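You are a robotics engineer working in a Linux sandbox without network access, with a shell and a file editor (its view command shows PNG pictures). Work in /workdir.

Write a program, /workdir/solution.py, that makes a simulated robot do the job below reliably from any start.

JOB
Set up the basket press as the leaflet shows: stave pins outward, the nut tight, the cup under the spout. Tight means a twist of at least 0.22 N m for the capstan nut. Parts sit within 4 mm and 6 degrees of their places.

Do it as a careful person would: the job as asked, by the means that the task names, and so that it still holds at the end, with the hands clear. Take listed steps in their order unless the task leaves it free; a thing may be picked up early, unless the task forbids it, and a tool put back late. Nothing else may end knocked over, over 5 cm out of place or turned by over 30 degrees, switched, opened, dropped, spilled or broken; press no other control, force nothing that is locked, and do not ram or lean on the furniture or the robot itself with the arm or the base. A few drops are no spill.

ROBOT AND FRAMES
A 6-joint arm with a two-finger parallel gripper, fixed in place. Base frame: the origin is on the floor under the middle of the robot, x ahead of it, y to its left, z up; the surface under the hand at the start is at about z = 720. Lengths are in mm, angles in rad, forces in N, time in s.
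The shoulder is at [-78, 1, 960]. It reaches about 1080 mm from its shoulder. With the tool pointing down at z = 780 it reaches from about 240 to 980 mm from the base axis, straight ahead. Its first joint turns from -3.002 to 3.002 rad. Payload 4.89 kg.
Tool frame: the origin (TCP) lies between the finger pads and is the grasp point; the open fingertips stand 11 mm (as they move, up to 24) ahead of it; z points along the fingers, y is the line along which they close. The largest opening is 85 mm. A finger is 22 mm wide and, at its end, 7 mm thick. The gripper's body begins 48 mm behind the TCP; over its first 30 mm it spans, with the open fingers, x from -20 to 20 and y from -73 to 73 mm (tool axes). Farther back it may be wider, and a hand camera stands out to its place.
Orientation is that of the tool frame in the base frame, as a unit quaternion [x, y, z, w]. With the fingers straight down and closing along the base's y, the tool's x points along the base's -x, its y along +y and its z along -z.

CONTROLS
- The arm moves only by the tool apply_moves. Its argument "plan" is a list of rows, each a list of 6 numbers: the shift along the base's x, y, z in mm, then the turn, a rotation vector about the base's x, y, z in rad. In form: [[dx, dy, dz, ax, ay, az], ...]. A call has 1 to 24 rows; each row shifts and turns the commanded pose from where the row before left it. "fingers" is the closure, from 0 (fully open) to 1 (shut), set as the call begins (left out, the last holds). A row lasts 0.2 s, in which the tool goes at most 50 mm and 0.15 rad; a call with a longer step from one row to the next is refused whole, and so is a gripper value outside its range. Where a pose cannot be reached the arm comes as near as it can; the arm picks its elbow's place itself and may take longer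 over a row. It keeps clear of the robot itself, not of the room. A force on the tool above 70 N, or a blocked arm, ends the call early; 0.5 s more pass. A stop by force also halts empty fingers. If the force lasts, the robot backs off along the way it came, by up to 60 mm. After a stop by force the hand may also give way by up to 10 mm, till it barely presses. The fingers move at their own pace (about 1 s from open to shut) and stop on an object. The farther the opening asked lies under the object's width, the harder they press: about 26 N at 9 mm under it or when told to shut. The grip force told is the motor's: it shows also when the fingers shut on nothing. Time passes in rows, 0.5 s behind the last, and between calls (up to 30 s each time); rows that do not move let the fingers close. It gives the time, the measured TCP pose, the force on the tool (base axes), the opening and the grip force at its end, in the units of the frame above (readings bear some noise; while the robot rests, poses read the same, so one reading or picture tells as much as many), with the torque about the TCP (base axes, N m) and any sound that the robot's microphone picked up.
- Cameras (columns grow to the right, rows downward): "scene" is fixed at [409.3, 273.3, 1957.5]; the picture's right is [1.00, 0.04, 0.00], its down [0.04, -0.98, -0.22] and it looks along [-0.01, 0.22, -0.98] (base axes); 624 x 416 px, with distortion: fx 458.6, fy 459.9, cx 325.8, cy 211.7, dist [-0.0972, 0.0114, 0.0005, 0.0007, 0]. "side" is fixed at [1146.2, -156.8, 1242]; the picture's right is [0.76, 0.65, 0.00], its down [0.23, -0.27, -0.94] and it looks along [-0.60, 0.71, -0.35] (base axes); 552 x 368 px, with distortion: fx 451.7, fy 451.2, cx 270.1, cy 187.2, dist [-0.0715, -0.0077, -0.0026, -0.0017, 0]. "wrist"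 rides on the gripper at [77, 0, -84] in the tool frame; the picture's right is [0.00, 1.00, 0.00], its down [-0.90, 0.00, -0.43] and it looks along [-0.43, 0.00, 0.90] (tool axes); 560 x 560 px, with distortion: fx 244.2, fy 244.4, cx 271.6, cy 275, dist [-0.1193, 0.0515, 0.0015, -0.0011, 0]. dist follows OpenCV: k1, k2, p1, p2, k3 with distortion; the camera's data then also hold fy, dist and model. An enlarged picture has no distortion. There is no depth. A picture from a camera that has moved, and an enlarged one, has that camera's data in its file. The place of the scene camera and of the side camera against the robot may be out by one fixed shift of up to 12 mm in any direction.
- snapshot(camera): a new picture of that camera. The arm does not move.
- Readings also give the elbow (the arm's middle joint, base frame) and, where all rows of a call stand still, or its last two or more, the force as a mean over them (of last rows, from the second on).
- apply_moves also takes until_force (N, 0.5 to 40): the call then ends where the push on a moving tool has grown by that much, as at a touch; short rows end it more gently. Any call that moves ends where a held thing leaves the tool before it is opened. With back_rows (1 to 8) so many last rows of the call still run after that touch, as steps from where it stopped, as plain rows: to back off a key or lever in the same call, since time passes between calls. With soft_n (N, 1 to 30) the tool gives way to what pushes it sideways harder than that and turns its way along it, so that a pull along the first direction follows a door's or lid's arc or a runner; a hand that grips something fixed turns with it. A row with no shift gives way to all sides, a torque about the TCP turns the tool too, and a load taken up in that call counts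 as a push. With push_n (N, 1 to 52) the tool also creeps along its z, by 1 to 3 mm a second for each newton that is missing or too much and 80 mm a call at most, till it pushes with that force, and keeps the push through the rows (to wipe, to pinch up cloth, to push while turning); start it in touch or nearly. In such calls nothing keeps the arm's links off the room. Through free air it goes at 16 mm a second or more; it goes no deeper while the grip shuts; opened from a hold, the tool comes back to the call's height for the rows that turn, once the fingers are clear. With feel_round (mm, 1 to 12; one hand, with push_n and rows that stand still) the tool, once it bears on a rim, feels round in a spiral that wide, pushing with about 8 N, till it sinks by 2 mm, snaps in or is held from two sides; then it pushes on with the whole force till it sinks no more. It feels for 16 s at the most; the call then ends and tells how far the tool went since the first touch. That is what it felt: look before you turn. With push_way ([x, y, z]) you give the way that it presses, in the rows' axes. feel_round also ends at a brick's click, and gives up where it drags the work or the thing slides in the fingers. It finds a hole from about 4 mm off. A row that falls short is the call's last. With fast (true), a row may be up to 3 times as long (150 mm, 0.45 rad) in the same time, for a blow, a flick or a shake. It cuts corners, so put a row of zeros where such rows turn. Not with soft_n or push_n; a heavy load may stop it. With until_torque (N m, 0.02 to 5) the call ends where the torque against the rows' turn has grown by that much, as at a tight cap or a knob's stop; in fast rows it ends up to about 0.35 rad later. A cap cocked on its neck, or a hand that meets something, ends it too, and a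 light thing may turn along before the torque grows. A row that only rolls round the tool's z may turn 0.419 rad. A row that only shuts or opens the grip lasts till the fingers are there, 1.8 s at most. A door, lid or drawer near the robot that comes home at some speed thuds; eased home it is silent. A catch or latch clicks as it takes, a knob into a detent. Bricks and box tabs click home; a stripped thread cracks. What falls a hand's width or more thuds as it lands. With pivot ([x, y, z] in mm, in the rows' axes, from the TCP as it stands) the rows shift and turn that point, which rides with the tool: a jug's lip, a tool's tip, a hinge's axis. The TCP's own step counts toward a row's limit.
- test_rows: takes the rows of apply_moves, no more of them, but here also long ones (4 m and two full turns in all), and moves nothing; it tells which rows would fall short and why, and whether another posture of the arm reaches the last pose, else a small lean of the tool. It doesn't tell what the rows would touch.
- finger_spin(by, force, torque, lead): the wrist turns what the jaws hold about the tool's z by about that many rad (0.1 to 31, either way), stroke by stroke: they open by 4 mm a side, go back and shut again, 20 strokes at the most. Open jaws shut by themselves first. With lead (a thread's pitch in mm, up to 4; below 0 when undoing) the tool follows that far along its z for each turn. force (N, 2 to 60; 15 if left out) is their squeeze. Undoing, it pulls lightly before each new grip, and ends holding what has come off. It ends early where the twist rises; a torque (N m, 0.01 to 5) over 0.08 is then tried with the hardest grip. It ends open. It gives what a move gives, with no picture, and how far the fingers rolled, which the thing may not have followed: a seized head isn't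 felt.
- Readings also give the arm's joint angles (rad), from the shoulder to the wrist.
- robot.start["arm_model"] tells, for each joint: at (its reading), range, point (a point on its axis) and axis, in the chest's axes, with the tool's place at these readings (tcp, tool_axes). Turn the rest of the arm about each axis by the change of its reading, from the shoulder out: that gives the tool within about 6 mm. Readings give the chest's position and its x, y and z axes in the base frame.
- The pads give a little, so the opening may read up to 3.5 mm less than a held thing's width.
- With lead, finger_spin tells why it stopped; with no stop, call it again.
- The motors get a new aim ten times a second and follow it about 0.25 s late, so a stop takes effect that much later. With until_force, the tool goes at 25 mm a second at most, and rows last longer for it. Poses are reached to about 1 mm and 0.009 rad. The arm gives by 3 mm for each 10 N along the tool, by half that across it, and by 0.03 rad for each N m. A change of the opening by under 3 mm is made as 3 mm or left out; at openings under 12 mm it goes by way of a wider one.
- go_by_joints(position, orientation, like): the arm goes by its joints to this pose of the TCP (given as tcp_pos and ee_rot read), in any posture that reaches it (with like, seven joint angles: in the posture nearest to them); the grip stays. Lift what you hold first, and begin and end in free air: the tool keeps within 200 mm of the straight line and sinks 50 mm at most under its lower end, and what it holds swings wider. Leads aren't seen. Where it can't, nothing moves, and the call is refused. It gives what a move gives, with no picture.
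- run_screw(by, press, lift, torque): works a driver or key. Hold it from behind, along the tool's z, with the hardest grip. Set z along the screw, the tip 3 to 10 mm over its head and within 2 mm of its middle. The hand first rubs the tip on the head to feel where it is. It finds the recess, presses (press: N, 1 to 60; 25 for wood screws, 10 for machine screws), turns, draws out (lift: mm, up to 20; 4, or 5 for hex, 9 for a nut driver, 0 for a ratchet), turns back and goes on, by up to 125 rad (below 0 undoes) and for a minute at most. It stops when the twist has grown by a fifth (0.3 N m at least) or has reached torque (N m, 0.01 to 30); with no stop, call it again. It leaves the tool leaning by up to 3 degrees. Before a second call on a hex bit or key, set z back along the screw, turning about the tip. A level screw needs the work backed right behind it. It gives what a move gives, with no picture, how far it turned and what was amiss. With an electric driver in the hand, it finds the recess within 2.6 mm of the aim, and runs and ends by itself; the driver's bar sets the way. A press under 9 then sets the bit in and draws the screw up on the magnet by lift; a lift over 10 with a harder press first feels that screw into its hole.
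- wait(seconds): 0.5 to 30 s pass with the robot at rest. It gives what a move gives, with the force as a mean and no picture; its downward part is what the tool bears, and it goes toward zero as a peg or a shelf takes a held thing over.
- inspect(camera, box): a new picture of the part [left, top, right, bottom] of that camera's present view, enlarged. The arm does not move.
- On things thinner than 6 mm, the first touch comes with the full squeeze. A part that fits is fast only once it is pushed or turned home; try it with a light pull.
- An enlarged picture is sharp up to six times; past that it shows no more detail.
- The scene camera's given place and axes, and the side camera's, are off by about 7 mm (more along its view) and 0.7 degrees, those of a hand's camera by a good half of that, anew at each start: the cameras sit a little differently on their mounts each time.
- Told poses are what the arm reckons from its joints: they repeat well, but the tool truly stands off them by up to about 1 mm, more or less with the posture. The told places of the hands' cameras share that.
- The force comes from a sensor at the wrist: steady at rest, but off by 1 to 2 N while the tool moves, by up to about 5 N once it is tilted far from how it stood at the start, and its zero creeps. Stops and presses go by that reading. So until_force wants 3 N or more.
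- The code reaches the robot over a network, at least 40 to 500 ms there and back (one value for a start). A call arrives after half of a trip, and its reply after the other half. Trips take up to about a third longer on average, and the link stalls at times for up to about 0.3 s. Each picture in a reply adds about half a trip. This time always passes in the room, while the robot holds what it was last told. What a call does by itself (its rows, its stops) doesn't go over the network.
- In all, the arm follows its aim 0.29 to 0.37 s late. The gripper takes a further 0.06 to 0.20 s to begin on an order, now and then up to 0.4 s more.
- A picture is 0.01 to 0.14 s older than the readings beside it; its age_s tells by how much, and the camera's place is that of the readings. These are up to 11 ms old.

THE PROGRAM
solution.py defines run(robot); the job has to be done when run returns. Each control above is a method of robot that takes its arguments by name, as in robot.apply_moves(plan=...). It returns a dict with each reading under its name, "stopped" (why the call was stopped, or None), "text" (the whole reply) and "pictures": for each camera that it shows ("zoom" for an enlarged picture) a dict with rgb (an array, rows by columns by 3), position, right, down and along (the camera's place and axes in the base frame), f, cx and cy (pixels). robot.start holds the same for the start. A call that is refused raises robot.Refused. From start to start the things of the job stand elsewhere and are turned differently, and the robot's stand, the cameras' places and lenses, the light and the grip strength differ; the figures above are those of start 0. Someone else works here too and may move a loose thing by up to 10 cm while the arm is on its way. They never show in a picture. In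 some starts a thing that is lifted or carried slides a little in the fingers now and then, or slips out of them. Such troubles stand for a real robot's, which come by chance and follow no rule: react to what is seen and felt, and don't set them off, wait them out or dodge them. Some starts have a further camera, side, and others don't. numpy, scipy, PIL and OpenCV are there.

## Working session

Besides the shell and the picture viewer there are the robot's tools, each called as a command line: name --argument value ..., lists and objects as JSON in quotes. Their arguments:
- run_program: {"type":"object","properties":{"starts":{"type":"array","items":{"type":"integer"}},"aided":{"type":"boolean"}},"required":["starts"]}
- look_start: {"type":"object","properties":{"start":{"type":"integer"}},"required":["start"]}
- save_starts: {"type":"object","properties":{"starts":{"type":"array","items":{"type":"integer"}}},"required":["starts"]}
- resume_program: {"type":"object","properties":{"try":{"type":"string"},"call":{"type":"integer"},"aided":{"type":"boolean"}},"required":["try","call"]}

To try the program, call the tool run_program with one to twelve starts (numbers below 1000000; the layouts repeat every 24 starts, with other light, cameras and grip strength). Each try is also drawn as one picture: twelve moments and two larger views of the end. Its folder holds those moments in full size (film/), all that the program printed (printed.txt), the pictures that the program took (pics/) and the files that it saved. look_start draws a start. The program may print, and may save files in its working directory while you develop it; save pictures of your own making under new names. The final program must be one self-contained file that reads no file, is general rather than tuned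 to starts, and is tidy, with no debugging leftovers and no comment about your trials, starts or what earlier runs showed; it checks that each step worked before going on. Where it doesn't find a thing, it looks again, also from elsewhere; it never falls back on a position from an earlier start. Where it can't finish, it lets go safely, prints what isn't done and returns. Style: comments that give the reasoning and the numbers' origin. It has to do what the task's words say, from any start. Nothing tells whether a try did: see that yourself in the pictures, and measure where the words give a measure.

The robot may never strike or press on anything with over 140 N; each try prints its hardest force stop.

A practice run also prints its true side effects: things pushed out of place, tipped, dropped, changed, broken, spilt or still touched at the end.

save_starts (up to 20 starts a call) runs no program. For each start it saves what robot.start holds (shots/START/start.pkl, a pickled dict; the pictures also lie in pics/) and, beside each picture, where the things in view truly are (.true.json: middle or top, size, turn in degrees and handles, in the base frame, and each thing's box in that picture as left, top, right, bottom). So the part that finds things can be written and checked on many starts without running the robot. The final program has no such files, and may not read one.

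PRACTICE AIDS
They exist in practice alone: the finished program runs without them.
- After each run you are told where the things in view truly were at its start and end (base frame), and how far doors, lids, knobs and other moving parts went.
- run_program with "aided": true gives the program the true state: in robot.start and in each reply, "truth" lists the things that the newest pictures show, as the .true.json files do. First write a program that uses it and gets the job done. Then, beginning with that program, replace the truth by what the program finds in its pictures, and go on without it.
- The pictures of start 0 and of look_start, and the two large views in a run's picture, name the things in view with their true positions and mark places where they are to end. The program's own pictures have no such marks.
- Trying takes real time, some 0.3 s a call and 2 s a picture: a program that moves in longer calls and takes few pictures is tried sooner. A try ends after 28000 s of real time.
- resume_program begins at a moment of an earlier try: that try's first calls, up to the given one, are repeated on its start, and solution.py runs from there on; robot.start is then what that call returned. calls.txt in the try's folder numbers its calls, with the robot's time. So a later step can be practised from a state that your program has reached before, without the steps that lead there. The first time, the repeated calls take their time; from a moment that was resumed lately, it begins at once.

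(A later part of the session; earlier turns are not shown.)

```bash
cd /workdir/dev; cat src/45_find.py
```

```text
class TopView:
    """Several views laid on one level grid. Only at its true height does an edge fall on the same
    cells in all of them, so a shape is sought by its upper edges, each in the slice of its height."""

    STEP = 2.0

    def __init__(self, views, frame, bounds):
        self.views, self.frame = views, frame
        xs, ys = np.arange(*bounds[:2], self.STEP), np.arange(*bounds[2:], self.STEP)
        self.grid = np.stack(np.meshgrid(xs, ys, [0.0]), -1)[:, :, 0]
        self.weights = [self._weight(view) for view in views]
        self.slices = {}

    @staticmethod
    def _weight(view):
        """Steep rays count most, as they pass the fewest other things; the hand's pixels count nothing."""
        pixels = np.stack(np.meshgrid(*map(np.arange, view.size)), -1)
        rays = np.dstack([(pixels - view.centre) / view.focal, np.ones(pixels.shape[:2])]) @ view.camera[:3, :3].T
        slant = length(rays[..., :2]) / np.maximum(-rays[..., 2], 1e-3)
        weight = np.float32(np.exp(-(slant / 0.8) ** 2) * view.inside(pixels, 4))
        for triangle in view.hand_triangles[((view.hand_triangles - view.eye) @ view.camera[:3, 2] > 10).all(1)]:
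            cv2.fillConvexPoly(weight, np.int32(view.project(triangle)), 0)
        return weight

    def _warp(self, view, image, z):
        """An image of a view (enlarged, so without distortion) as it falls on the grid at a height."""
        cells = inverse(view.camera) @ self.frame @ pose(self.grid[0, 0] + UP * z, np.eye(3) * self.STEP)
        lens = np.array([[view.focal[0], 0, view.centre[0]], [0, view.focal[1], view.centre[1]], [0, 0, 1]])
        return cv2.warpPerspective(image, lens @ cells[:3, [0, 1, 3]], self.grid.shape[1::-1],
                                   flags=cv2.INTER_LINEAR | cv2.WARP_INVERSE_MAP)

    def edges(self, z):
        if z not in self.slices:
            total, shares = np.zeros((2,) + self.grid.shape[:2], np.float32), 0.1
            for view, weight in zip(self.views, self.weights):
                share = self._warp(view, weight, z)
                if share.any():
                    x, y, w, h = cv2.boundingRect(np.uint8(share > 0))
                    part = np.s_[y:y + h, x:x + w]
                    field = edge_field(self._warp(view, view.rgb, z)[part], 40.0)
                    total[:, part[0], part[1]] += field.transpose(2, 0, 1) * share[part]
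                    shares = shares + share
            self.slices[z] = [cv2.GaussianBlur(half / shares, (0, 0), 0.7) for half in total]
        return self.slices[z]

    def tints(self, kind, heights):
        """For each height, how well the views agree on the kind's colour in each cell."""
        sums = np.zeros((len(heights),) + self.grid.shape[:2] + (2,), np.float32)
        for view, weight in zip(self.views, self.weights):
            image = np.dstack([weight * tint_match(view.hue, kind), weight])
            sums += [self._warp(view, image, z) for z in heights]
        return {z: [total[..., 0] / (total[..., 1] + 0.1)] for z, total in zip(heights, sums)}

    def _gather(self, images, points, factors):
        """Sum over the points of images[height], shifted by each point's place and weighted."""
        total = np.zeros(self.grid.shape[:2], np.float32)
        rows, columns = total.shape
        for (x, y, z), factor in zip(points, np.float32(factors)):
            i, j = round(y / self.STEP), round(x / self.STEP)
            if abs(i) < rows and abs(j) < columns:
                for image, weight in zip(images[round(z)], factor):
                    total[max(0, -i):rows - max(0, i), max(0, -j):columns - max(0, j)] += (
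                        weight * image[max(0, i):rows + min(0, i), max(0, j):columns + min(0, j)])
        return total / len(points)

    def candidates(self, kind, rest, yaws, count):
        """The likeliest poses of a kind that lies in a resting pose, best first."""
        shape, up = SHAPES[kind], rest[2, :3]
        facing = shape.beside @ up > 0.05
        keep = ((facing[:, 0] != facing[:, 1]) | (facing.all(1) & shape.crease)) & (np.abs(shape.tangent @ up) < 0.7)
        keep &= carry(rest, shape.edge)[:, 2] < 110  # higher edges leave the pictures
        keep[keep] = ~hidden(shape.edge[keep] + 0.15 * shape.beside[keep].sum(1), 3000 * up + 1, shape.triangles)
        keep = np.flatnonzero(keep)[::keep.sum() // 90 + 1]
        edges, tangents = carry(rest, shape.edge[keep]), shape.tangent[keep] @ rest[:3, :3].T
        across = np.arctan2(tangents[:, 0], -tangents[:, 1])
        # Whatever lies on the surface, or within it, shows the kind's colour from all sides.
        inner = carry(rest, shape.face - 1.0 * shape.normal)
        inner = inner[inner[:, 2] < 110]
        inner = inner[np.argsort(-inner[:, 2])[:max(30, len(inner) // 3)]]
        inner = inner[::len(inner) // 30 + 1]
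        for points in (edges, inner):
            points[:, 2] = 6 * np.round(points[:, 2] / 6)  # a slice for each 6 mm of height
        fields = {z: self.edges(z) for z in set(edges[:, 2])}
        tints = self.tints(kind, list(set(inner[:, 2])))
        best, best_yaw = np.zeros((2,) + self.grid.shape[:2], np.float32)
        for yaw in yaws:
            doubled = np.c_[np.cos(2 * (across + yaw)), np.sin(2 * (across + yaw))]
            score = self._gather(fields, carry(level(yaw=yaw), edges), doubled)
            score *= self._gather(tints, carry(level(yaw=yaw), inner), np.ones((len(inner), 1))) + 0.1
            best_yaw[score > best] = yaw
            best = np.maximum(best, score)
        found = []
        for _ in range(count):
            cell = np.unravel_index(best.argmax(), best.shape)
            found.append((float(best[cell]), self.frame @ level(*self.grid[cell], best_yaw[cell]) @ rest))
            best[length(self.grid - self.grid[cell]) < 22] = 0
        return found


def likeness(kind, frame, views, others=()):
    """From 0 to 1: a thing truly there scores 0.5 or more, by its edges and its colour."""
    edges, count = edge_support(SHAPES[kind], frame, views, others)
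    if count < 12:
        return 0.0
    return edges * min(1.0, 0.3 + tint_support(kind, SHAPES[kind], frame, views, others))


def pin_outward(frame, views, others=()):
    """A stave's pose, turned about if its pin shows better on the other face."""
    def evidence(candidate):
        screen = [*others, (STAVE_BODY, candidate)]
        edges, count = edge_support(PIN, candidate, views, screen)
        return (edges + tint_support("pin", PIN, candidate, views, screen) - 0.25) * count  # wood scores under 0.25
    return max((frame, frame @ level(yaw=np.pi)), key=evidence)


def fit(kind, frame, views, others=(), span=4.0, turns=(0.0,)):
    """A resting thing's pose near a guess, and how like the thing the pictures are there."""
    shape = SHAPES[kind]
    middle = carry(frame, shape.middle)
    views = sorted((v for v in views if v.inside(v.project(middle), 10)), key=lambda v: length(v.eye - middle))[:5]
    frame = refine(shape, sweep(shape, frame, views, span, 1.0 if span < 9 else 2.0, turns, others), views, others)
    if kind == "stave":
        frame = refine(shape, pin_outward(frame, views, others), views, others)
    return frame, likeness(kind, frame, views, others)


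# How far a part is likely to be off in the pads' frame, whose z is the closing line:
SIDEWAYS = (1e-4, 1e-4, 0.7, 0.004, 0.004, 1e-6)  # with the play of the fingers
TAKEN = (0.7, 0.7, 0.3, 0.004, 0.004, 1e-6)  # as they close on it
SLID = (1.0, 1.0, 0.3, 0.004, 0.004, 0.015)  # from where a slide was found to end


def slid(shape, frame, view, pads, others):
    """A held part's pose after a slide along the pads, or None if the picture shows no slide."""
    basis = pads @ level(yaw=np.arctan2(-pads[2, 1], -pads[2, 0]))  # its x points down
    outline = Outline(view, shape, frame, others)
    if len(outline.points) < 30:
        return None
    # The camera lies in the plane of the pads, so only the edges across that plane tell a slide.
    points, (pixels, normals) = carry(frame, outline.points), outline.pixels(frame)
    telling = np.hypot(*(((view.project(points + way) - pixels) * normals).sum(1) for way in basis[:3, :2].T))
    keep = np.flatnonzero(telling > 0.25 * telling.max())
    keep = keep[::len(keep) // 150 + 1]
    points, doubled = points[keep], doubled_angle(normals[keep])
    field = cv2.GaussianBlur(view.grain, (0, 0), 0.8)
    shifts = np.array([(x, y, 0) for x in np.arange(-4, 16, 0.5) for y in np.arange(-3, 3.1, 0.5)])
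    # A part sinks, and swings as far as its weight hangs to one side; anything else needs more proof.
    lever = abs(carry(inverse(basis) @ frame, shape.middle)[1])
    swing = np.clip(4 + lever / 2, 4, 40) * DEG
    doubt = 0.04 * np.abs(shifts[:, 1]) + 0.002 * shifts[:, 0] + 0.04 * np.maximum(0, -shifts[:, 0])
    step = 0.7 / length(points - basis[:3, 3]).max()
    angles = step * np.arange(-round(swing / step), round(swing / step) + 1)
    scores = np.array([(View.read(field, view.project(
        carry(nudged(np.eye(4), (0, 0, 0, 0, 0, angle), basis), points) + (shifts @ basis[:3, :3].T)[:, None]))
        * doubled).sum(2).mean(1) - doubt - 0.15 * abs(angle) / swing for angle in angles])
    angle, shift = np.unravel_index(scores.argmax(), scores.shape)
    unmoved = scores[np.abs(angles) < 1.5 * step][:, length(shifts) < 0.8].max()
    if scores.max() < unmoved + 0.08:
        return None
    return refine(shape, nudged(frame, (*shifts[shift], 0, 0, angles[angle]), basis), [view], others, SLID, 0.8, basis)


class Eyes:
    """The wrist camera."""

    def __init__(self, arm):
        self.arm = arm
        self.lens = arm.robot.start["pictures"]["wrist"]
        self.mount, self.blue = np.eye(4), (0, 0)

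    def look(self, points, margin=10.0):
        """An enlarged picture that holds the points, with a margin (mm) round them."""
        camera = self.arm.tcp @ CAMERA
        right, down, along, position = camera[:3].T
        whole = View(dict(self.lens, position=position, right=right, down=down, along=along), self.mount)
        points = np.atleast_2d(points)
        pixels = np.clip(whole.project(points), 0, whole.size)
        low, high = pixels.min(0), pixels.max(0)
        # Six times is the greatest enlargement that adds detail.
        half = (high - low).max() / 2 + margin * whole.scale(points.mean(0))
        half = np.clip(half, whole.size.min() / 12, whole.size.min() / 2 - 1)
        middle = np.clip((low + high) / 2, half, whole.size - 1 - half)
        corners = [int(v) for v in (*(middle - half), *(middle + half))]
        picture = self.arm.robot.inspect(camera="wrist", box=corners)["pictures"]["zoom"]
        return View(picture, self.mount, self.arm.tcp, self.arm.gap, self.blue)

    def look_at(self, shape, frame, margin=10.0):
        return self.look(carry(frame, shape.hull), margin)
```

```bash
cd /workdir/dev; cat src/50_plan.py
```

```text
# ---------------------------------------------------------------------------------- planning

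class Thing:
    def __init__(self, kind, frame):
        self.kind, self.shape, self.frame = kind, SHAPES[kind], frame
        self.slot = None  # its place in the press, once it is there

    @property
    def middle(self):
        return carry(self.frame, self.shape.middle)

    @property
    def standing(self):
        """Whether it stands on the table the right way up."""
        return tilt_of(self.frame) < 3 * DEG and abs(self.frame[2, 3] - TABLE) < 2


class Bench:
    """What is known of the press and of the things round it."""

    def __init__(self, press):
        self.press, self.things = press, []

    def solids(self, *left_out):
        return [(PRESS, self.press)] + [(t.shape, t.frame) for t in self.things if t not in left_out]

    def loose(self, kind=None):
        return [t for t in self.things if t.slot is None and t.kind in ([kind] if kind else ORDER)]

    def missing(self, kind):
        return COUNTS[kind] - sum(t.kind == kind for t in self.things)

    def vacant(self, point):
        return all(length(point - t.middle) > 20 for t in self.things)

    def room(self, tcp, gap, solids):
        """Clearance of hand and arm from the table, the walls and the solids; 12 mm counts as plenty."""
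        hand, arm = hand_at(round(gap)), links(tcp)
        x, y, z = carry(inverse(self.press) @ tcp, hand.corners).T
        jug = np.max([JUG_CORNER[0] - x, JUG_CORNER[1] - y, z - JUG_CORNER[2]], 0).min()
        # The table's height is sure, so the hand needs less there; the walls and the links are not.
        reach = LINK_RADIUS + 10
        least = min(12.0, 3 * z.min(), x.min() - BENCH[0] - 20, BENCH[3] - y.max() - 20, jug, arm[:, 2].min() - TABLE - reach)
        to_tool, near = inverse(tcp), [np.zeros((0, 3))]
        for shape, frame in solids:
            middle = carry(frame, shape.middle)
            if length(arm - middle).min() < shape.radius + reach + 12:
                least = min(least, length(carry(frame, shape.cloud[::7]) - arm[:, None]).min() - reach)
            if length(carry(to_tool, middle) - (0, 0, -60)) < shape.radius + 240:
                points = shape.cloud[shape.cloud @ frame[2, :3] + frame[2, 3] > TABLE + z.min() - 12]
                points = carry(to_tool @ frame, points)
                near.append(points[((points > hand.corners.min(0) - 12) & (points < hand.corners.max(0) + 12)).all(1)])
        return min(least, hand.distance(np.concatenate(near)))


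ORDER = ("bag", "stave", "hoop", "plate", "block", "disc", "nut", "cup")
ROUND = [turn(UP * a)[:, 0] for a in np.arange(0, 180, 15) * DEG]

# Where the pads may meet a part, 10 mm up from their ends: the point between them, the line they
# close along, the width there, a cost, and whether the part can go into the press held so.
HOLDS = {
    "bag": [*[((x, 9.3 + width / 2, 32), Y, width, abs(x) / 10, abs(x) < 25) for x, width in
              ((0, 48), (-16, 48), (16, 48), (-20, 47.6), (20, 47.6), (-30, 45), (30, 45), (-37, 42), (37, 42))],
            ((0, 33, 15), Y, 47.6, 1, False), ((0, 33, 23.4), Z, 46.8, 1, False)],
    "stave": [((0, 0, 85), Y, 10, 0, True), *[((0, 0, z), X, 34, abs(z - 60) / 20, False) for z in (82, 65, 49, 30, 14)],
              *[((0, 0, z), Y, 10, abs(z - 60) / 20, False) for z in (45, 28, 12)]],
    "hoop": [*[((x, 0, 12), Y, 12.4, 0, True) for x in (-91, 91)],
             *[(side * 77 * way + 12 * Z, way, 2.5, 2, False) for way in ROUND[2:-1] for side in (-1, 1)]],
    "plate": [*[((x, 28.15, 24), Y, 15.5, abs(x) / 10, True) for x in (0, -8, 8, -14, 14, -20, 20)],
              ((0, 33.3, 8), Y, 50, 2, False), *[((x, 28, 14), Z, 28, 2, False) for x in (0, -28, 28)]],
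    "block": [*[((x, 0, 18), Y, 25.8, abs(x) / 10, True) for x in (0, -10, 10, -16, 16, -22, 22, -28, 28)],
              *[((x, 0, 15), Z, 30.2, 1 + abs(x) / 20, False) for x in (0, -25, 25)]],
    "disc": [*[((0, 0, 20), way, 31, 0, True) for way in ROUND], *[((0, 0, 3.5), way, 60, 1, False) for way in ROUND]],
    "nut": [((0, 0, 21), Y, 32, 0, True), ((0, 0, 10), Y, 32, 1, False), ((0, 0, 13.5), Z, 27, 1, False)],
    "cup": [((0, 0, 30), way, 54.5, 0, True) for way in ROUND],
}


class Grip:
    """One way to hold a part: the TCP in the part's frame, with the pads closed on it."""

    def __init__(self, shape, local, width, cost, fits, margin):
        self.shape, self.local, self.width, self.cost, self.fits = shape, local, width, cost, fits
        self.wide = width + 2 * margin  # opening on the way to the part
        self.slack = width + 5  # opening that lets it go

    def sound(self):
        """Whether nothing of the hand but its pads meets the part."""
        return hand_at(round(self.slack)).distance(carry(inverse(self.local), self.shape.cloud)) > 0.9


@functools.lru_cache(maxsize=None)
def grips(kind):
    found = []
    for point, closing, width, cost, fits in HOLDS[kind]:
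        start = -Z if abs(closing[2]) < 0.5 else X
        for side, angle, shallow in itertools.product((-1, 1), np.arange(-180, 180, 7.5) * DEG, (0, 3, 6)):
            along = turn(closing * angle) @ start
            axes = np.c_[np.cross(side * closing, along), side * closing, along]
            local = pose(point - along * (tip_reach(width) - 10 + shallow), axes)
            found += [Grip(SHAPES[kind], local, width, cost + shallow / 3 + more, fits, margin) for margin, more in ((8, 0), (4, 1.5))]
    return found


def slots(kind):
    """The places of a kind in the press frame, as the leaflet shows them. Each is a list of the
    poses that look the same."""
    halves, any_way = (0, np.pi), np.arange(0, 360, 15) * DEG
    return {
        "bag": [[level(0, 0, STEEL_FLOOR, a)] for a in halves],
        "stave": [[level(yaw=a - np.pi / 2) @ level(0, POCKET_RADIUS, TRAY_FLOOR)] for a in POCKETS],
        "hoop": [[level(0, 0, 144.2, a) for a in halves]],  # on the pins
        "plate": [[level(0, 0, 140, a)] for a in halves],
        "block": [[level(x, 0, 168, a + np.pi / 2) for a in halves] for x in (-22, 22)],
        "disc": [[level(0, 0, 198, a) for a in any_way]],
        "nut": [[level(0, 0, 218, a) for a in any_way]],
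        "cup": [[level(RING_X, 0, BOARD_TOP, a) for a in any_way]],
    }[kind]


LIFT = 110.0  # the hand looks at a part from this far over its grip, which clears the standing staves


def strain(tcp):
    """How awkward a grip pose is for the arm and the camera; infinite if it is out of reach."""
    cost = (lean_of(tcp) / (25 * DEG)) ** 2 + 3 * np.maximum(0, tcp[..., 2, 0])  # from below, the camera sees little
    sound = (lean_of(tcp) < 68 * DEG) & (np.abs(tcp[..., 2, 1]) < 0.75)
    for rise in (0, LIFT):
        _, bend, roll = joints(shifted(tcp, rise * UP))
        sound &= (bend > 0) & (np.abs(roll) < ROLL_LIMIT - 0.12)
        cost += 5 * np.maximum(0, 0.5 - bend) + 5 * np.maximum(0, bend - 2.6)
    return np.where(sound, cost, np.inf)


def way_in(tcp):
    """The steepest way to a grip pose on which the open pads pass either side of the part."""
    return unit(UP - tcp[2, 1] * tcp[:3, 1])


def crowding(bench, tcp, gap, solids):
    """A cost for the want of room at a grip pose and on the way to it."""
    room = 12.0
    for back in (0, 20, 50):
        room = min(room, bench.room(shifted(tcp, back * way_in(tcp)), gap, solids))
        if room < 1.5:
            return np.inf
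    return (12 / room - 1) * 0.8


def cheapest(costs, extra):
    """The index with the least costs[index] + extra(*index), or None; extra is slow and never below 0."""
    best, least = None, np.inf
    for flat in np.argsort(costs, axis=None):
        if costs.flat[flat] >= least:
            break
        index = np.unravel_index(flat, costs.shape)
        cost = costs[index] + extra(*index)
        if cost < least:
            best, least = index, cost
    return best


def taking(bench, things, options):
    """A function that tells the crowding where things[i] is taken by options[j]."""
    @functools.lru_cache(maxsize=None)
    def at_pick(i, j):
        thing, grip = things[i], options[j]
        return crowding(bench, thing.frame @ grip.local, grip.wide, bench.solids(thing)) if grip.sound else np.inf
    return at_pick


def plan_transfer(bench, things, goals):
    """The best (thing, grip, goal) that takes one of the things to one of the goals, or None."""
    options = [grip for grip in grips(things[0].kind) if grip.fits]
    local = np.array([grip.local for grip in options])
    picks, places = (np.array([strain(frame @ local) for frame in frames]) for frames in ([t.frame for t in things], goals))
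    at_pick, known = taking(bench, things, options), {}

    def extra(i, k, j):
        if at_pick(i, j) == np.inf:
            return np.inf
        tcp = goals[k] @ options[j].local
        key = np.int32(np.round(tcp * 100)).tobytes()  # a round part gives the same pose in many ways
        if key not in known:
            known[key] = crowding(bench, tcp, options[j].slack, bench.solids(*things))
        return at_pick(i, j) + known[key]

    best = cheapest(picks[:, None] + places + [grip.cost for grip in options], extra)
    return best and (things[best[0]], options[best[2]], goals[best[1]])


def free_spots(bench, thing, count=8):
    """Places on the table, in easy reach and near the thing, that lie well away from everything else."""
    grid = np.array([(x, y, 0) for x in np.arange(BENCH[0] + 150, BENCH[1] - 200, 15.0)
                     for y in np.arange(BENCH[2] + 30, BENCH[3] - 150, 15.0)])
    free = grid[:, 1] - BENCH[2]
    points = carry(bench.press, grid)
    for shape, frame in bench.solids(thing):
        free = np.minimum(free, KDTree(carry(frame, shape.cloud[::3])[:, :2]).query(points[:, :2])[0])
    free -= length((thing.shape.hull - thing.shape.middle)[:, :2]).max()
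    distance = length(points[:, :2] - SHOULDER[:2])
    merit = np.minimum(free, 90) - 0.5 * np.maximum(np.abs(distance - 620) - 120, 0) - 0.1 * length(points - thing.middle)
    merit[free < 12] = -np.inf
    spots = []
    while len(spots) < count and merit.max() > -np.inf:
        spots.append(points[merit.argmax()])
        merit[length(points - spots[-1]) < 60] = -np.inf
    return spots


# How far from upright a part may be let go and still fall on its underside: the angle at which its
# middle of weight passes over its edge, less 10 degrees.
RIGHTING = {"bag": 30 * DEG, "stave": 0, "hoop": 70 * DEG, "plate": 54 * DEG, "block": 30 * DEG,
            "disc": 66 * DEG, "nut": 36 * DEG, "cup": 44 * DEG}


def settings(kind, local, spot):
    """Poses in which a part, held at a TCP pose in its own frame, can be set on a spot, and their
    costs. Where the hand can't lean far enough to stand it up, it is set on its edge."""
    shape, upright = SHAPES[kind], turn(np.outer(np.arange(0, 360, 20) * DEG, UP))
    tilts = np.maximum(0, lean_of(local) - np.array([40, 50, 58, 66]) * DEG)
    tilts = np.unique(np.r_[0, tilts])
    axes = (upright[:, None] @ turn(np.outer(tilts, unit(np.cross(local[:3, 2], -UP))))).reshape(-1, 3, 3)
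    frames = pose(spot - (axes @ shape.middle) * (1, 1, 0) - np.outer((shape.hull @ axes[:, 2].T).min(0), UP), axes)
    tilts = tilt_of(frames)
    return frames, strain(frames @ local) + 6 * tilts + 4 * (tilts > 0.01) + 40 * (tilts > RIGHTING[kind] + 0.01)


def plan_aside(bench, thing, goals=None, held=None):
    """A (grip, pose) that stands a thing on a free spot, if it can be so that it can go on to one of
    the goals. held is the grip by which it is in the hand already."""
    options, spots, start = [held] if held else grips(thing.kind), free_spots(bench, thing), thing.frame
    picks = np.zeros(1) if held else strain(start @ np.array([g.local for g in options])) + [g.cost for g in options]
    at_pick, others = taking(bench, [thing], options), bench.solids(thing)
    # The lean that standing it up asks of the hand ranks the grips; the best few that have room are kept.
    ranked = np.argsort(picks + (np.array([lean_of(g.local) for g in options]) / (25 * DEG)) ** 2)
    usable = list(itertools.islice((j for j in ranked if picks[j] < np.inf and (held or at_pick(0, j) < np.inf)), 40))
    choices = [(picks[j] + (0 if held else at_pick(0, j)) + rank / 2 + cost, options[j], frame)
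               for j in usable for rank, spot in enumerate(spots)
               for frame, cost in zip(*settings(thing.kind, options[j].local, spot)) if cost < np.inf]

    known = {}

    def extra(i):
        _, grip, frame = choices[i]
        cost = crowding(bench, frame @ grip.local, grip.slack, others)
        if goals is None or cost == np.inf or tilt_of(frame) > 0.01:
            return cost
        key = np.int32(np.round(frame * 20)).tobytes()
        if key not in known:
            thing.frame = frame
            known[key] = 0 if len(known) < 12 and plan_transfer(bench, [thing], goals) else 15
            thing.frame = start
        return cost + known[key]

    best = cheapest(np.array([choice[0] for choice in choices]), extra)
    return best and choices[best[0]][1:]


class Terrain:
    """The height of the bench and of what is on it, widened by margins, for planning how a part
    is carried. A part is carried low, over bare table where it can be, so that a fall does no harm."""

    CELL = 2.5
    CORNER = np.array([BENCH[0] - 50, BENCH[2] - 600])
    HEADROOM = 20.0  # twice the farthest that a part slides in the fingers

    def __init__(self, bench, load):
        self.press = bench.press
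        x, y = np.meshgrid(np.arange(self.CORNER[0], BENCH[1] + 100, self.CELL),
                           np.arange(self.CORNER[1], BENCH[3] + 50, self.CELL), indexing="ij")
        room = np.float32(np.where((x < BENCH[0] + 20) | (y > BENCH[3] - 20), 999, 0))
        room[(x > JUG_CORNER[0]) & (y > JUG_CORNER[1])] = JUG_CORNER[2]
        sure = self._heights(room, bench.solids(load, *bench.loose(), *[t for t in bench.things if t.kind not in ORDER]))
        loose = self._heights(room, [(t.shape, t.frame) for t in bench.things if t is not load and t.slot is None])
        self.near = np.maximum(self._widened(sure, 7), self._widened(loose, 16))
        self.far = self._widened(self.near, LINK_RADIUS)

    def _cells(self, points):
        cells = np.int32((carry(inverse(self.press), points)[..., :2] - self.CORNER) / self.CELL)
        return cells[..., 0], cells[..., 1]

    def _heights(self, room, solids):
        heights = room.copy()
        for shape, frame in solids:
            points = carry(frame, shape.cloud)
            i, j = self._cells(points)
            np.maximum.at(heights, (i.clip(0, len(room) - 1), j.clip(0, room.shape[1] - 1)), points[:, 2] - TABLE)
        return heights

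    def _widened(self, heights, by):
        return cv2.dilate(heights, cv2.getStructuringElement(cv2.MORPH_ELLIPSE, (2 * round(by / self.CELL) + 1,) * 2))

    def _under(self, heights, points):
        i, j = self._cells(points)
        return TABLE + heights[i.clip(0, len(heights) - 1), j.clip(0, heights.shape[1] - 1)]

    def lifted(self, tcps, part, hand):
        """The poses, each as low as the part's points, the hand's and the arm's links can go."""
        rises = []
        for chunk in np.array_split(tcps, len(tcps) // 200 + 1):
            needs = [self._under(heights, points) + margin - points[..., 2] for heights, points, margin in (
                (self.near, carry(chunk, part), self.HEADROOM), (self.near, carry(chunk, hand), 10),
                (self.far, links(chunk), LINK_RADIUS + 10))]
            rises.append(np.concatenate(needs, 1).max(1))
        return shifted(tcps, np.outer(np.concatenate(rises), UP))

    def route(self, start, end, part, hand):
        """Poses of the tool from over one pose to over another, or None if the arm reaches no way.
        part and hand are points in the tool frame."""
        middle = (part.min(0) + part.max(0)) / 2
        ends = carry(np.array([start, end]), [middle])[:, 0]
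        first, last = attitude(start, ends[0]), attitude(end, ends[1])

        def poses_at(places, shares):
            axes = axes_at(places, first + np.outer(shares, last - first))
            return self.lifted(pose(places - axes @ middle, axes), part, hand)

        def share_at(places):
            gone, left = (np.maximum(length((places - e)[:, :2]) - 15, 1e-6) for e in ends)
            return gone / (gone + left)

        step = 15.0
        grid = np.stack(np.meshgrid(np.arange(BENCH[0] + 40, BENCH[1] - 40, step),
                                    np.arange(BENCH[2] + 10, BENCH[3] - 40, step), [0.0], indexing="ij"), -1)[:, :, 0]
        places = carry(self.press, grid.reshape(-1, 3))
        tcps = poses_at(places, share_at(places))
        fall = carry(tcps, part[::8])[..., 2].min(1) - TABLE
        # The harm of a fall grows with its height, and near the table's edge or the press.
        harm = (1 + fall / 40 + 30 * np.maximum(0, 1 - (grid[..., 1].ravel() - BENCH[2]) / (110 + fall))
                + 2 * (length(grid.reshape(-1, 3)) < 150) + 1e3 * ~reachable(tcps))
        a, b = KDTree(places).query_pairs(2.3 * step, output_type="ndarray").T
        costs = length(np.c_[places[a] - places[b], fall[a] - fall[b]]) * (harm[a] + harm[b])
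        source, target = (length((places - e)[:, :2]).argmin() for e in ends)
        before = sparse.csgraph.dijkstra(sparse.csr_matrix((costs, (a, b)), (len(places),) * 2), False, target, True)[1]
        nodes = [source]
        while nodes[-1] != target:
            nodes.append(before[nodes[-1]])
        way = np.r_[ends[:1], places[nodes[1:-1]], ends[1:]]
        along = np.r_[0, np.cumsum(length(np.diff(way[:, :2], axis=0)) + 1e-6)]
        marks = np.linspace(0, 1, int(along[-1] / 3 + length(last - first) / 0.03) + 2)
        way = np.c_[np.interp(marks * along[-1], along, way[:, 0]), np.interp(marks * along[-1], along, way[:, 1]), 0 * marks + TABLE]
        tcps = poses_at(way, share_at(way) if length((ends[1] - ends[0])[:2]) > 60 else marks)
        # Hold each height for 12 mm either way, as the arm cuts corners, and climb no steeper than 2 in 1.
        heights = np.maximum(carry(tcps, [middle])[:, 0, 2], np.where(marks == 0, ends[0, 2], 0) + np.where(marks == 1, ends[1, 2], 0))
        apart = np.abs(marks - marks[:, None]) * along[-1]
        rises = (heights - 2 * np.maximum(apart - 12, 0)).max(1) - carry(tcps, [middle])[:, 0, 2]
        tcps = shifted(tcps, np.outer(rises, UP))
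        return list(tcps) if reachable(tcps).all() else None
```

```bash
cd /workdir/dev; cat src/60_job.py
```

```text
# ----------------------------------------------------------------------------------- the job

SAFE = TABLE + 275  # nothing on the bench is higher: the leaflet's top is at 268, the spindle's at 235
SURE = 0.45  # least likeness of a thing that is taken for found
PITCH = 1.75  # the spindle is an M12
TIGHT = 0.36  # N m: the task's 0.22, with room for the thread's drag and the sensor's drift

# For each kind: the gate by which it enters, as a distance outward from its seat and a height over
# it; the height of the opening that it has to find; the height under which it has found it; and
# the shifts (along its own x and y) that are tried in turn if it lands on the rim.
RING = [(0, 0)] + [(r * np.cos(a), r * np.sin(a)) for r in (1.6, 3.2) for a in np.arange(0, 360, 60) * DEG]
POCKET = [(0, 0), (1.5, 0), (-1.5, 0), (0, 0.9), (0, -0.9), (3, 0), (-3, 0),  # a pocket takes 1.2 and 0.9 mm either way
          (1.6, 0.9), (-1.6, 0.9), (1.6, -0.9), (-1.6, -0.9), (4.6, 0), (-4.6, 0)]
ENTRIES = {
    "bag": (14, 26, 8, 3.5, [(0, 0), (0, 2)]),
    "stave": (46, 26, 18.5, 10, POCKET),
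    "hoop": (0, 50, 26, 3.5, RING),
    "plate": (12, 50, 4, 3.5, RING[:7]),
    "block": (12, 42, 4, 3.5, RING[:1]),
    "disc": (0, 58, 37, 3.5, RING),
    "nut": (0, 38, 17, 12, RING),  # it sinks 8 mm on to the spindle before its thread meets the spindle's
    "cup": (60, 8, 1, 3.5, RING[:1]),
}


def viewpoint(point, distance, heading=0.0):
    """A tool pose whose camera looks at a point about as steeply as the arm's reach allows."""
    for tilt, swing in sorted(itertools.product(range(-15, 46, 5), (0, -45, 45, -90, 90, -135, 135)),
                              key=lambda option: abs(option[0]) + abs(option[1]) / 10):
        axes = tool_axes(wrap(bearing(point) + heading + swing * DEG), tilt * DEG)
        sight = axes @ (-0.1, 0, 0.995)  # the middle of the picture's upper half, which the fingers leave free
        tcp = pose(point - distance * sight - axes @ CAMERA[:3, 3], axes)
        tcp[2, 3] = max(tcp[2, 3], SAFE + 30)
        if reachable(tcp):
            return tcp
    return within_reach(tcp)


def side_view(point, azimuth, bench):
    """A tool pose whose camera looks at a point from one side, 30 degrees off the vertical if the arm can."""
    for slant, spin in itertools.product(np.array([30, 20, 10, 0]) * DEG, np.array([0, 60, -60, 120, -120]) * DEG):
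        yaw = azimuth + np.pi + spin
        eye = point + 330 * (turn(UP * azimuth) @ (np.sin(slant), 0, np.cos(slant)))
        for tilt in np.array([10, 25, 40]) * DEG:
            axes = tool_axes(yaw, tilt)
            tcp = pose(eye - axes @ CAMERA[:3, 3], axes)
            tcp[2, 3] = max(tcp[2, 3], SAFE + 30)
            seen = carry(inverse(tcp @ CAMERA), point)
            if reachable(tcp) and abs(seen[0]) < 0.5 * seen[2] and -0.7 * seen[2] < seen[1] < -0.2 * seen[2] and bench.room(tcp, FULL_GAP, []) > 5:
                return tcp
    return viewpoint(point, 400)


class Job:
    def __init__(self, robot):
        self.robot, self.arm = robot, Arm(robot)
        self.eyes = Eyes(self.arm)
        self.bench = None
        self.load, self.grip = None, None  # the thing in the hand
        self.held, self.seen = None, None  # its pose in the tool frame: as reckoned, and as the camera shows it
        self.doubts = []  # places where things may no longer be as they were seen

    # ---- moving

    def check(self, stopped):
        """Take in how a move ended."""
        if self.load:
            self.load.frame = self.arm.tcp @ self.held
            if abs(self.arm.gap - self.grip.width) > 4 or "left the tool" in (stopped or ""):
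                thing, self.load = self.load, None
                self.forget(thing)
                raise Trouble(f"the {thing.kind} has left the fingers")
        if stopped:
            self.doubts.append(self.arm.tcp[:3, 3])
            raise Trouble("the hand met something on its way")

    def travel(self, goal, gap=None):
        """Up, over everything, and down to a pose."""
        points = hand_at(0).corners
        if self.load:
            points = np.r_[points, carry(self.held, self.load.shape.hull)]
        under = max(-(points @ end[2, :3]).min() for end in (self.arm.tcp, goal))
        self.check(self.arm.follow(arc(self.arm.tcp, goal, SAFE + under), gap))

    def retreat(self):
        """Take the open hand off a part, and up."""
        self.check(self.arm.move(shifted(self.arm.tcp, 30 * way_in(self.arm.tcp)), 6))
        self.check(self.arm.move(within_reach(shifted(self.arm.tcp, 70 * UP)), 30))

    # ---- finding things

    def find_press(self):
        """Find the press in the scene picture, then calibrate the wrist camera on it from four sides."""
        place, _ = spot_tray(View(self.robot.snapshot(camera="scene")["pictures"]["scene"]))
        heading, views, frames = bearing(place), [], []
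        for spin, ahead, side, height in ((2.3, 70, -60, 410), (0.8, 130, 60, 390), (-0.8, 0, -60, 420), (-2.3, 70, 60, 400)):
            axes = tool_axes(heading + spin)
            eye = place + turn(UP * (heading + spin)) @ (-ahead, side, height)
            self.travel(within_reach(pose(eye - axes @ CAMERA[:3, 3], axes)))
            view = self.eyes.look(place + 70 * UP, 165)
            place, _ = spot_tray(view)
            if frames:
                frame = level(*place, yaw_of(frames[-1]))
            else:
                frame = sweep(PRESS, level(*place), [view], 4, 2, np.arange(0, 360, 3) * DEG)
            frame = sweep(PRESS, frame, [view], 6, 1.5, (-0.03, 0, 0.03))
            frames.append(refine(PRESS, frame, [view], spread=(20, 20, 8, 1e-6, 1e-6, 0.1)))
            views.append(view)
        press, self.eyes.mount, _ = calibrate(views, frames)
        self.bench = Bench(press)
        return edge_support(PRESS, press, views)[0]

    def survey_bench(self):
        press, columns, views = self.bench.press, np.arange(-540, 540, 175), []
        for point in carry(press, [(x, y, 0) for y, way in ((-150, 1), (30, -1), (210, 1)) for x in columns[::way]]):
            self.travel(viewpoint(point, 440))
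            views.append(self.eyes.look(point, 250))
        if not any(self.eyes.blue):
            # The table's blue is the bluest half of what the bench shows.
            grid = carry(press, [(x, y, 0) for x in np.arange(*BENCH[:2], 15) for y in np.arange(BENCH[2], 200, 15)])
            hues = np.concatenate([View.read(v.hue, v.project(grid)[v.inside(v.project(grid))]) for v in views])
            self.eyes.blue = np.median(hues[hues[:, 0] < np.percentile(hues[:, 0], 60)], 0)
            views = [v.tinted(self.eyes.blue) for v in views]
        return TopView(views, press, (BENCH[0] + 20, BENCH[1] - 20, BENCH[2] - 10, BENCH[3] - 60))

    def views_round(self, point, reach):
        """Pictures of a place from six sides and from above."""
        views = []
        for azimuth in bearing(point) + np.pi + np.arange(-150, 151, 60) * DEG:
            self.travel(side_view(point, azimuth, self.bench), FULL_GAP)
            views.append(self.eyes.look(point, reach))
        self.travel(viewpoint(point, 380))
        return views + [self.eyes.look(point, reach)]

    def find_parts(self):
        top = self.survey_bench()
        for kind in COUNTS:
            self.detect(top, kind)

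    def detect(self, top, kind):
        """Add the missing things of a kind that the views show standing on the table."""
        shape = SHAPES[kind]
        rest = pose(-shape.middle * (1, 1, 0))
        yaws = {"rack": [0], "leaflet": np.arange(-14, 15), "disc": [0], "cup": [0]}.get(kind)
        step = np.clip(250 / shape.radius, 3, 10)
        yaws = np.arange(0, 360 if kind in ("bag", "plate", "stave") else 180, step) if yaws is None else yaws
        found = []
        for _, frame in top.candidates(kind, rest, np.array(yaws) * DEG, COUNTS[kind] + 3):
            if self.bench.vacant(carry(frame, shape.middle)):
                found.append(fit(kind, frame, top.views, self.bench.solids(), 3.0, np.array([-0.5, 0, 0.5]) * step * DEG))
        for frame, score in sorted(found, key=lambda f: -f[1]):
            thing = Thing(kind, frame)
            if self.bench.missing(kind) and score > (SURE if kind in ORDER else 0.3) and self.bench.vacant(thing.middle):
                self.bench.things.append(thing)

    def locate(self, thing):
        """Measure a level thing from where the hand is; False if it isn't there."""
        view = self.eyes.look_at(thing.shape, thing.frame, 20)
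        frame, score = fit(thing.kind, thing.frame, [view], self.bench.solids(thing), 4.0, np.array([-4, 0, 4]) * DEG)
        if score > SURE:
            thing.frame = frame
        return score > SURE

    def forget(self, thing):
        self.bench.things.remove(thing)
        self.doubts.append(thing.middle)

    def review(self, point):
        raise GiveUp("no review yet")

    def search(self):
        raise GiveUp("no search yet")

    # ---- handling

    def pads(self):
        """Frame between the pads, with z along the closing line."""
        return self.arm.tcp @ pose((0, 0, tip_reach(self.arm.gap) - 10), np.c_[Z, X, Y])

    def carry_to(self, frame, step=45.0, **options):
        """Move the held part straight to a pose."""
        self.check(self.arm.move(frame @ inverse(self.held), step, **options))

    def carry_over(self, frame):
        """Carry the held part across the bench, to over a pose."""
        part = carry(self.held, np.r_[self.load.shape.hull, thinned(self.load.shape.cloud, 8.0)])
        goal = frame @ inverse(self.held)
        way = Terrain(self.bench, self.load).route(self.arm.tcp, goal, part, hand_at(round(self.arm.gap)).skin)
        if way is None:
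            self.travel(shifted(goal, LIFT * UP))
        else:
            self.check(self.arm.follow(line(self.arm.tcp, way[0], 20) + way[:1] + paced(way, 25)))

    def pick(self, thing, grip):
        goal = thing.frame @ grip.local
        self.travel(shifted(goal, 50 * way_in(goal) + (LIFT - 50) * UP), grip.wide)
        if tilt_of(thing.frame) < 1 * DEG:
            planned = thing.frame
            if not self.locate(thing):
                self.forget(thing)
                raise Trouble(f"the {thing.kind} isn't where it was")
            goal = thing.frame @ grip.local
            if length(turn_between(planned, thing.frame)) > 0.3 or self.bench.room(goal, grip.wide, self.bench.solids(thing)) < 0.5:
                raise Trouble(f"the {thing.kind} needs another grip")
        self.check(self.arm.move(shifted(goal, 50 * way_in(goal) + (LIFT - 60) * UP)))
        self.check(self.arm.follow(line(self.arm.tcp, shifted(goal, 50 * way_in(goal))) + [shifted(goal, 8 * way_in(goal))], until_force=5))
        self.check(self.arm.move(goal, until_force=5))
        self.arm.grasp(0)
        if abs(self.arm.gap - grip.width) > 3:
            missed = self.arm.gap
            self.arm.grasp(max(grip.wide, missed + 8))
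            self.forget(thing)
            self.retreat()
            raise Trouble(f"the fingers closed to {missed} mm on the {thing.kind}")
        # The pads centre the part and square it up; along them it stays where it was seen.
        pads, meant = self.pads(), self.arm.tcp @ inverse(grip.local)
        off = inverse(pads) @ thing.frame @ inverse(meant) @ pads
        start = pads @ level(*off[:2, 3], 0, yaw_of(off)) @ inverse(pads) @ meant
        view = self.eyes.look_at(thing.shape, start, 20)
        seen = refine(thing.shape.fine, start, [view], self.bench.solids(thing), TAKEN, 1.5, pads)
        self.load, self.grip = thing, grip
        self.held, self.seen = inverse(self.arm.tcp) @ start, inverse(self.arm.tcp) @ seen
        self.carry_to(shifted(start, 8 * UP), 4)

    def check_load(self):
        """See how the part sits in the fingers now. One picture tells a slide far better than a
        pose, so it is held against the one taken as the fingers closed."""
        shape, tcp, pads = self.load.shape.fine, self.arm.tcp, self.pads()
        view, others = self.eyes.look_at(shape, tcp @ self.seen, 20), self.bench.solids(self.load)
        before = refine(shape, tcp @ self.seen, [view], others, SIDEWAYS, 1.5, pads)
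        now = slid(shape, before, view, pads, others)
        if now is not None:
            self.held = inverse(tcp) @ now @ inverse(before) @ tcp @ self.held
        now = before if now is None else now
        # Across the pads the picture is the better guide.
        off = inverse(pads) @ tcp @ self.held @ inverse(now) @ pads
        self.held = inverse(tcp) @ pads @ level(*off[:2, 3], 0, yaw_of(off)) @ inverse(pads) @ now
        self.seen = inverse(tcp) @ now

    def local_press(self):
        """The press as it shows from here, which takes out the arm's error in this posture."""
        press, view = self.bench.press, self.eyes.look(self.bench.press[:3, 3] + 80 * UP, 110)
        others = self.bench.solids(self.load)[1:] + [(self.load.shape, self.arm.tcp @ self.held)]
        seen = refine(PRESS, press, [view], others, (0.7, 0.7, 0.3, 1e-6, 1e-6, 0.001), 1.5)
        return seen if length(seen[:3, 3] - press[:3, 3]) < 1.5 else press

    def lower(self, goal, depth=5.0):
        """Lower the part until it bears on something, at most to a depth under the goal;
        returns how far above the goal it is then."""
        stopped = self.arm.move(shifted(goal, -depth * UP) @ inverse(self.held), 2.0, until_force=4)
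        self.check(stopped if "left the tool" in (stopped or "") else None)
        return self.load.middle[2] - carry(goal, self.load.shape.middle)[2]

    def let_go(self, gap):
        self.arm.grasp(gap)
        self.load = None
        self.retreat()

    def set_down(self, goal):
        """Set the held part on the table."""
        thing = self.load
        self.carry_over(shifted(goal, 20 * UP))
        self.check_load()
        self.carry_to(shifted(goal, 18 * UP), until_force=4)
        self.lower(goal, 8)
        upright = tilt_of(goal) < 1 * DEG
        self.let_go(self.grip.slack if upright else self.grip.wide)
        thing.frame = goal if upright else level(*thing.middle[:2], TABLE, yaw_of(goal)) @ pose(-thing.shape.middle * (1, 1, 0))
        if not self.locate(thing):
            self.forget(thing)

    def insert(self, slot):
        """Bring the held part to its place and seat it there."""
        thing, goal = self.load, self.bench.press @ slot
        outward, height, mouth, home, pokes = ENTRIES[thing.kind]
        if length(thing.middle - carry(goal, thing.shape.middle)) > 20:
            away = unit((carry(goal, thing.shape.middle) - self.bench.press[:3, 3]) * (1, 1, 0))
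            gate = shifted(goal, outward * away + height * UP)
            self.carry_over(gate)
            self.check_load()
            tcp = goal @ inverse(self.held)
            if strain(tcp) == np.inf or self.bench.room(tcp, self.grip.slack, self.bench.solids(thing)) < 0.5:
                raise Trouble(f"the {thing.kind} has slid too far in the fingers")
            self.carry_to(gate, until_force=4)
            if outward:
                self.carry_to(shifted(goal, height * UP), until_force=4)
        self.carry_to(shifted(goal, (mouth + 7) * UP), until_force=4)
        self.check_load()
        goal, rim = self.local_press() @ slot, mouth
        for poke in pokes:
            aim = goal @ pose((*poke, 0))
            self.carry_to(shifted(aim, (rim + 5) * UP), until_force=6)
            rest = self.lower(aim, -rim - 2.5)
            rest = self.lower(aim) if rest < rim + 3.5 else rest
            if rest < home:
                return
            rim = max(mouth, rest)
            self.carry_to(shifted(thing.frame, 4 * UP))
        raise Trouble(f"the {thing.kind} doesn't go down into its place")

    def place(self, slot):
        thing = self.load
        self.insert(slot)
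        self.let_go(self.grip.slack + (8 if thing.kind == "cup" else 0))  # the cup widens towards its rim
        goal = self.bench.press @ slot
        if thing.kind == "nut":
            self.screw(thing, goal)
        else:
            thing.frame = goal
            if not self.locate(thing):
                self.forget(thing)
                raise Trouble(f"the {thing.kind} isn't seen in its place")
            # The task allows 4 mm and 6 degrees; the rest is left for the error of measuring.
            if length(thing.middle - carry(goal, thing.shape.middle)) > 2.8 or (
                    thing.kind not in ("disc", "cup") and length(turn_between(goal, thing.frame)) > 4 * DEG):
                raise Trouble(f"the {thing.kind} is off its place")
        thing.slot = slot

    def screw(self, nut, seat):
        """Run the nut down and tighten it. The fingers take its hub between its arms, so each
        new grip begins with a look."""
        arm, width = self.arm, 32
        for _ in range(20):  # 9 mm of thread take 11 strokes of half a turn
            view, others = self.eyes.look_at(nut.shape, nut.frame, 25), self.bench.solids(nut)
            frame = sweep(nut.shape, level(*seat[:2, 3], nut.frame[2, 3]), [view], 0, 1, np.arange(0, 180, 3) * DEG, others)
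            nut.frame = refine(nut.shape, frame, [view], others, (0.5, 0.5, 5, 1e-6, 1e-6, 0.3))
            if likeness("nut", nut.frame, [view], others) < 0.3:
                self.forget(nut)
                raise Trouble("the nut isn't seen on the spindle")
            height = nut.frame[2, 3] - seat[2, 3]
            tcps = pose(shifted(seat, (height + 11 + tip_reach(width)) * UP)[:3, 3], tool_axes(yaw_of(nut.frame) + np.array([0, np.pi])))
            tcp = tcps[np.argmin(np.where(reachable(tcps), joints(tcps)[2], np.inf))]
            self.check(arm.follow(arc(arm.tcp, shifted(tcp, 30 * UP), 0), width + 14))
            self.check(arm.move(shifted(tcp, 5 * UP), until_force=5))
            self.check(arm.move(tcp, until_force=5))
            arm.grasp(0)
            tight = self.stroke(nut, 0.2 if height > 2.5 else 0.06)
            arm.grasp(width + 14)
            self.check(arm.move(shifted(arm.tcp, 40 * UP), 10))
            if tight:
                if nut.frame[2, 3] - seat[2, 3] > 4:
                    raise GiveUp("the nut binds before it reaches the disc")
                return
        raise GiveUp("the nut doesn't get tight")

    def stroke(self, nut, pace):
        """Turn the held nut clockwise as far as the wrist goes, by pace in each row; True once it is tight."""
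        arm, zero = self.arm, self.arm.torque[2]
        while ROLL_LIMIT - 0.1 - joints(arm.tcp)[2] > 0.02:
            twist, roll = arm.torque[2] - zero, joints(arm.tcp)[2]
            if twist > TIGHT:
                return True
            # A stop takes effect 0.3 s late, so the last of the twist is added in small steps.
            count, step = (22, pace) if twist < 0.12 else (2, 0.01)
            step = min(step, (ROLL_LIMIT - 0.1 - roll) / count)
            arm.rows([[0, 0, -PITCH * step / (2 * np.pi), 0, 0, -step]] * count + [STILL] * 2, until_torque=0.12)
            nut.frame = shifted(nut.frame, -PITCH * (joints(arm.tcp)[2] - roll) / (2 * np.pi) * UP)
        return arm.torque[2] - zero > TIGHT

    # ---- the steps

    def open_slots(self, kind):
        taken = [t.slot for t in self.bench.things if t.kind == kind and t.slot is not None]
        return [slot for alike in slots(kind) if not any(np.allclose(a, b) for a in alike for b in taken) for slot in alike]

    def move_aside(self, thing, goals=None):
        plan = plan_aside(self.bench, thing, goals)
        if plan:
            self.pick(thing, plan[0])
            self.set_down(plan[1])
        return bool(plan)

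    def advance(self, kind):
        """Put one part of a kind in its place, or make that easier."""
        bench = self.bench
        things, goals = bench.loose(kind), [bench.press @ slot for slot in self.open_slots(kind)]
        if not things:
            return self.search()
        for thing in things:
            if tilt_of(thing.frame) > 25 * DEG and self.move_aside(thing, goals):
                return
        astray = [t for t in things if not t.standing]
        plan = (astray and plan_transfer(bench, astray, goals)) or plan_transfer(bench, things, goals)
        if plan:
            self.pick(*plan[:2])
            self.place(inverse(bench.press) @ plan[2])
        elif not any(self.move_aside(thing, goals) for thing in things):
            # It can't be taken at all: clear away its nearest neighbour.
            apart = lambda other: min(length(other.middle - thing.middle) for thing in things)
            neighbours = sorted((t for t in bench.loose() if t.kind != kind and apart(t) < 180), key=apart)
            if not any(self.move_aside(other) for other in neighbours):
                raise Trouble(f"no way is found to take the {kind}")

    def recover(self):
        """Get the hand empty and clear, and look at whatever may have been upset."""
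        if self.load:
            self.carry_to(shifted(self.load.frame, 6 * UP), 3)
            self.check_load()
            held = Grip(self.load.shape, inverse(self.held), self.grip.width, 0, False, 8)
            plan = plan_aside(self.bench, self.load, held=held)
            if not plan:
                raise GiveUp(f"no place is found to set the {self.load.kind} down")
            self.set_down(plan[1])
        while self.doubts:
            point = self.doubts.pop()
            self.doubts = [p for p in self.doubts if length((p - point)[:2]) > 80]
            self.review(point)

    def work(self):
        troubles = 0
        while True:
            try:
                self.recover()
                kind = next((kind for kind in ORDER if self.open_slots(kind)), None)
                if kind is None:
                    return
                self.advance(kind)
            except Trouble as trouble:
                print(f"Trying again: {trouble}.")
                troubles += 1
                if troubles > 40:
                    raise GiveUp("too many steps have failed") from trouble
```

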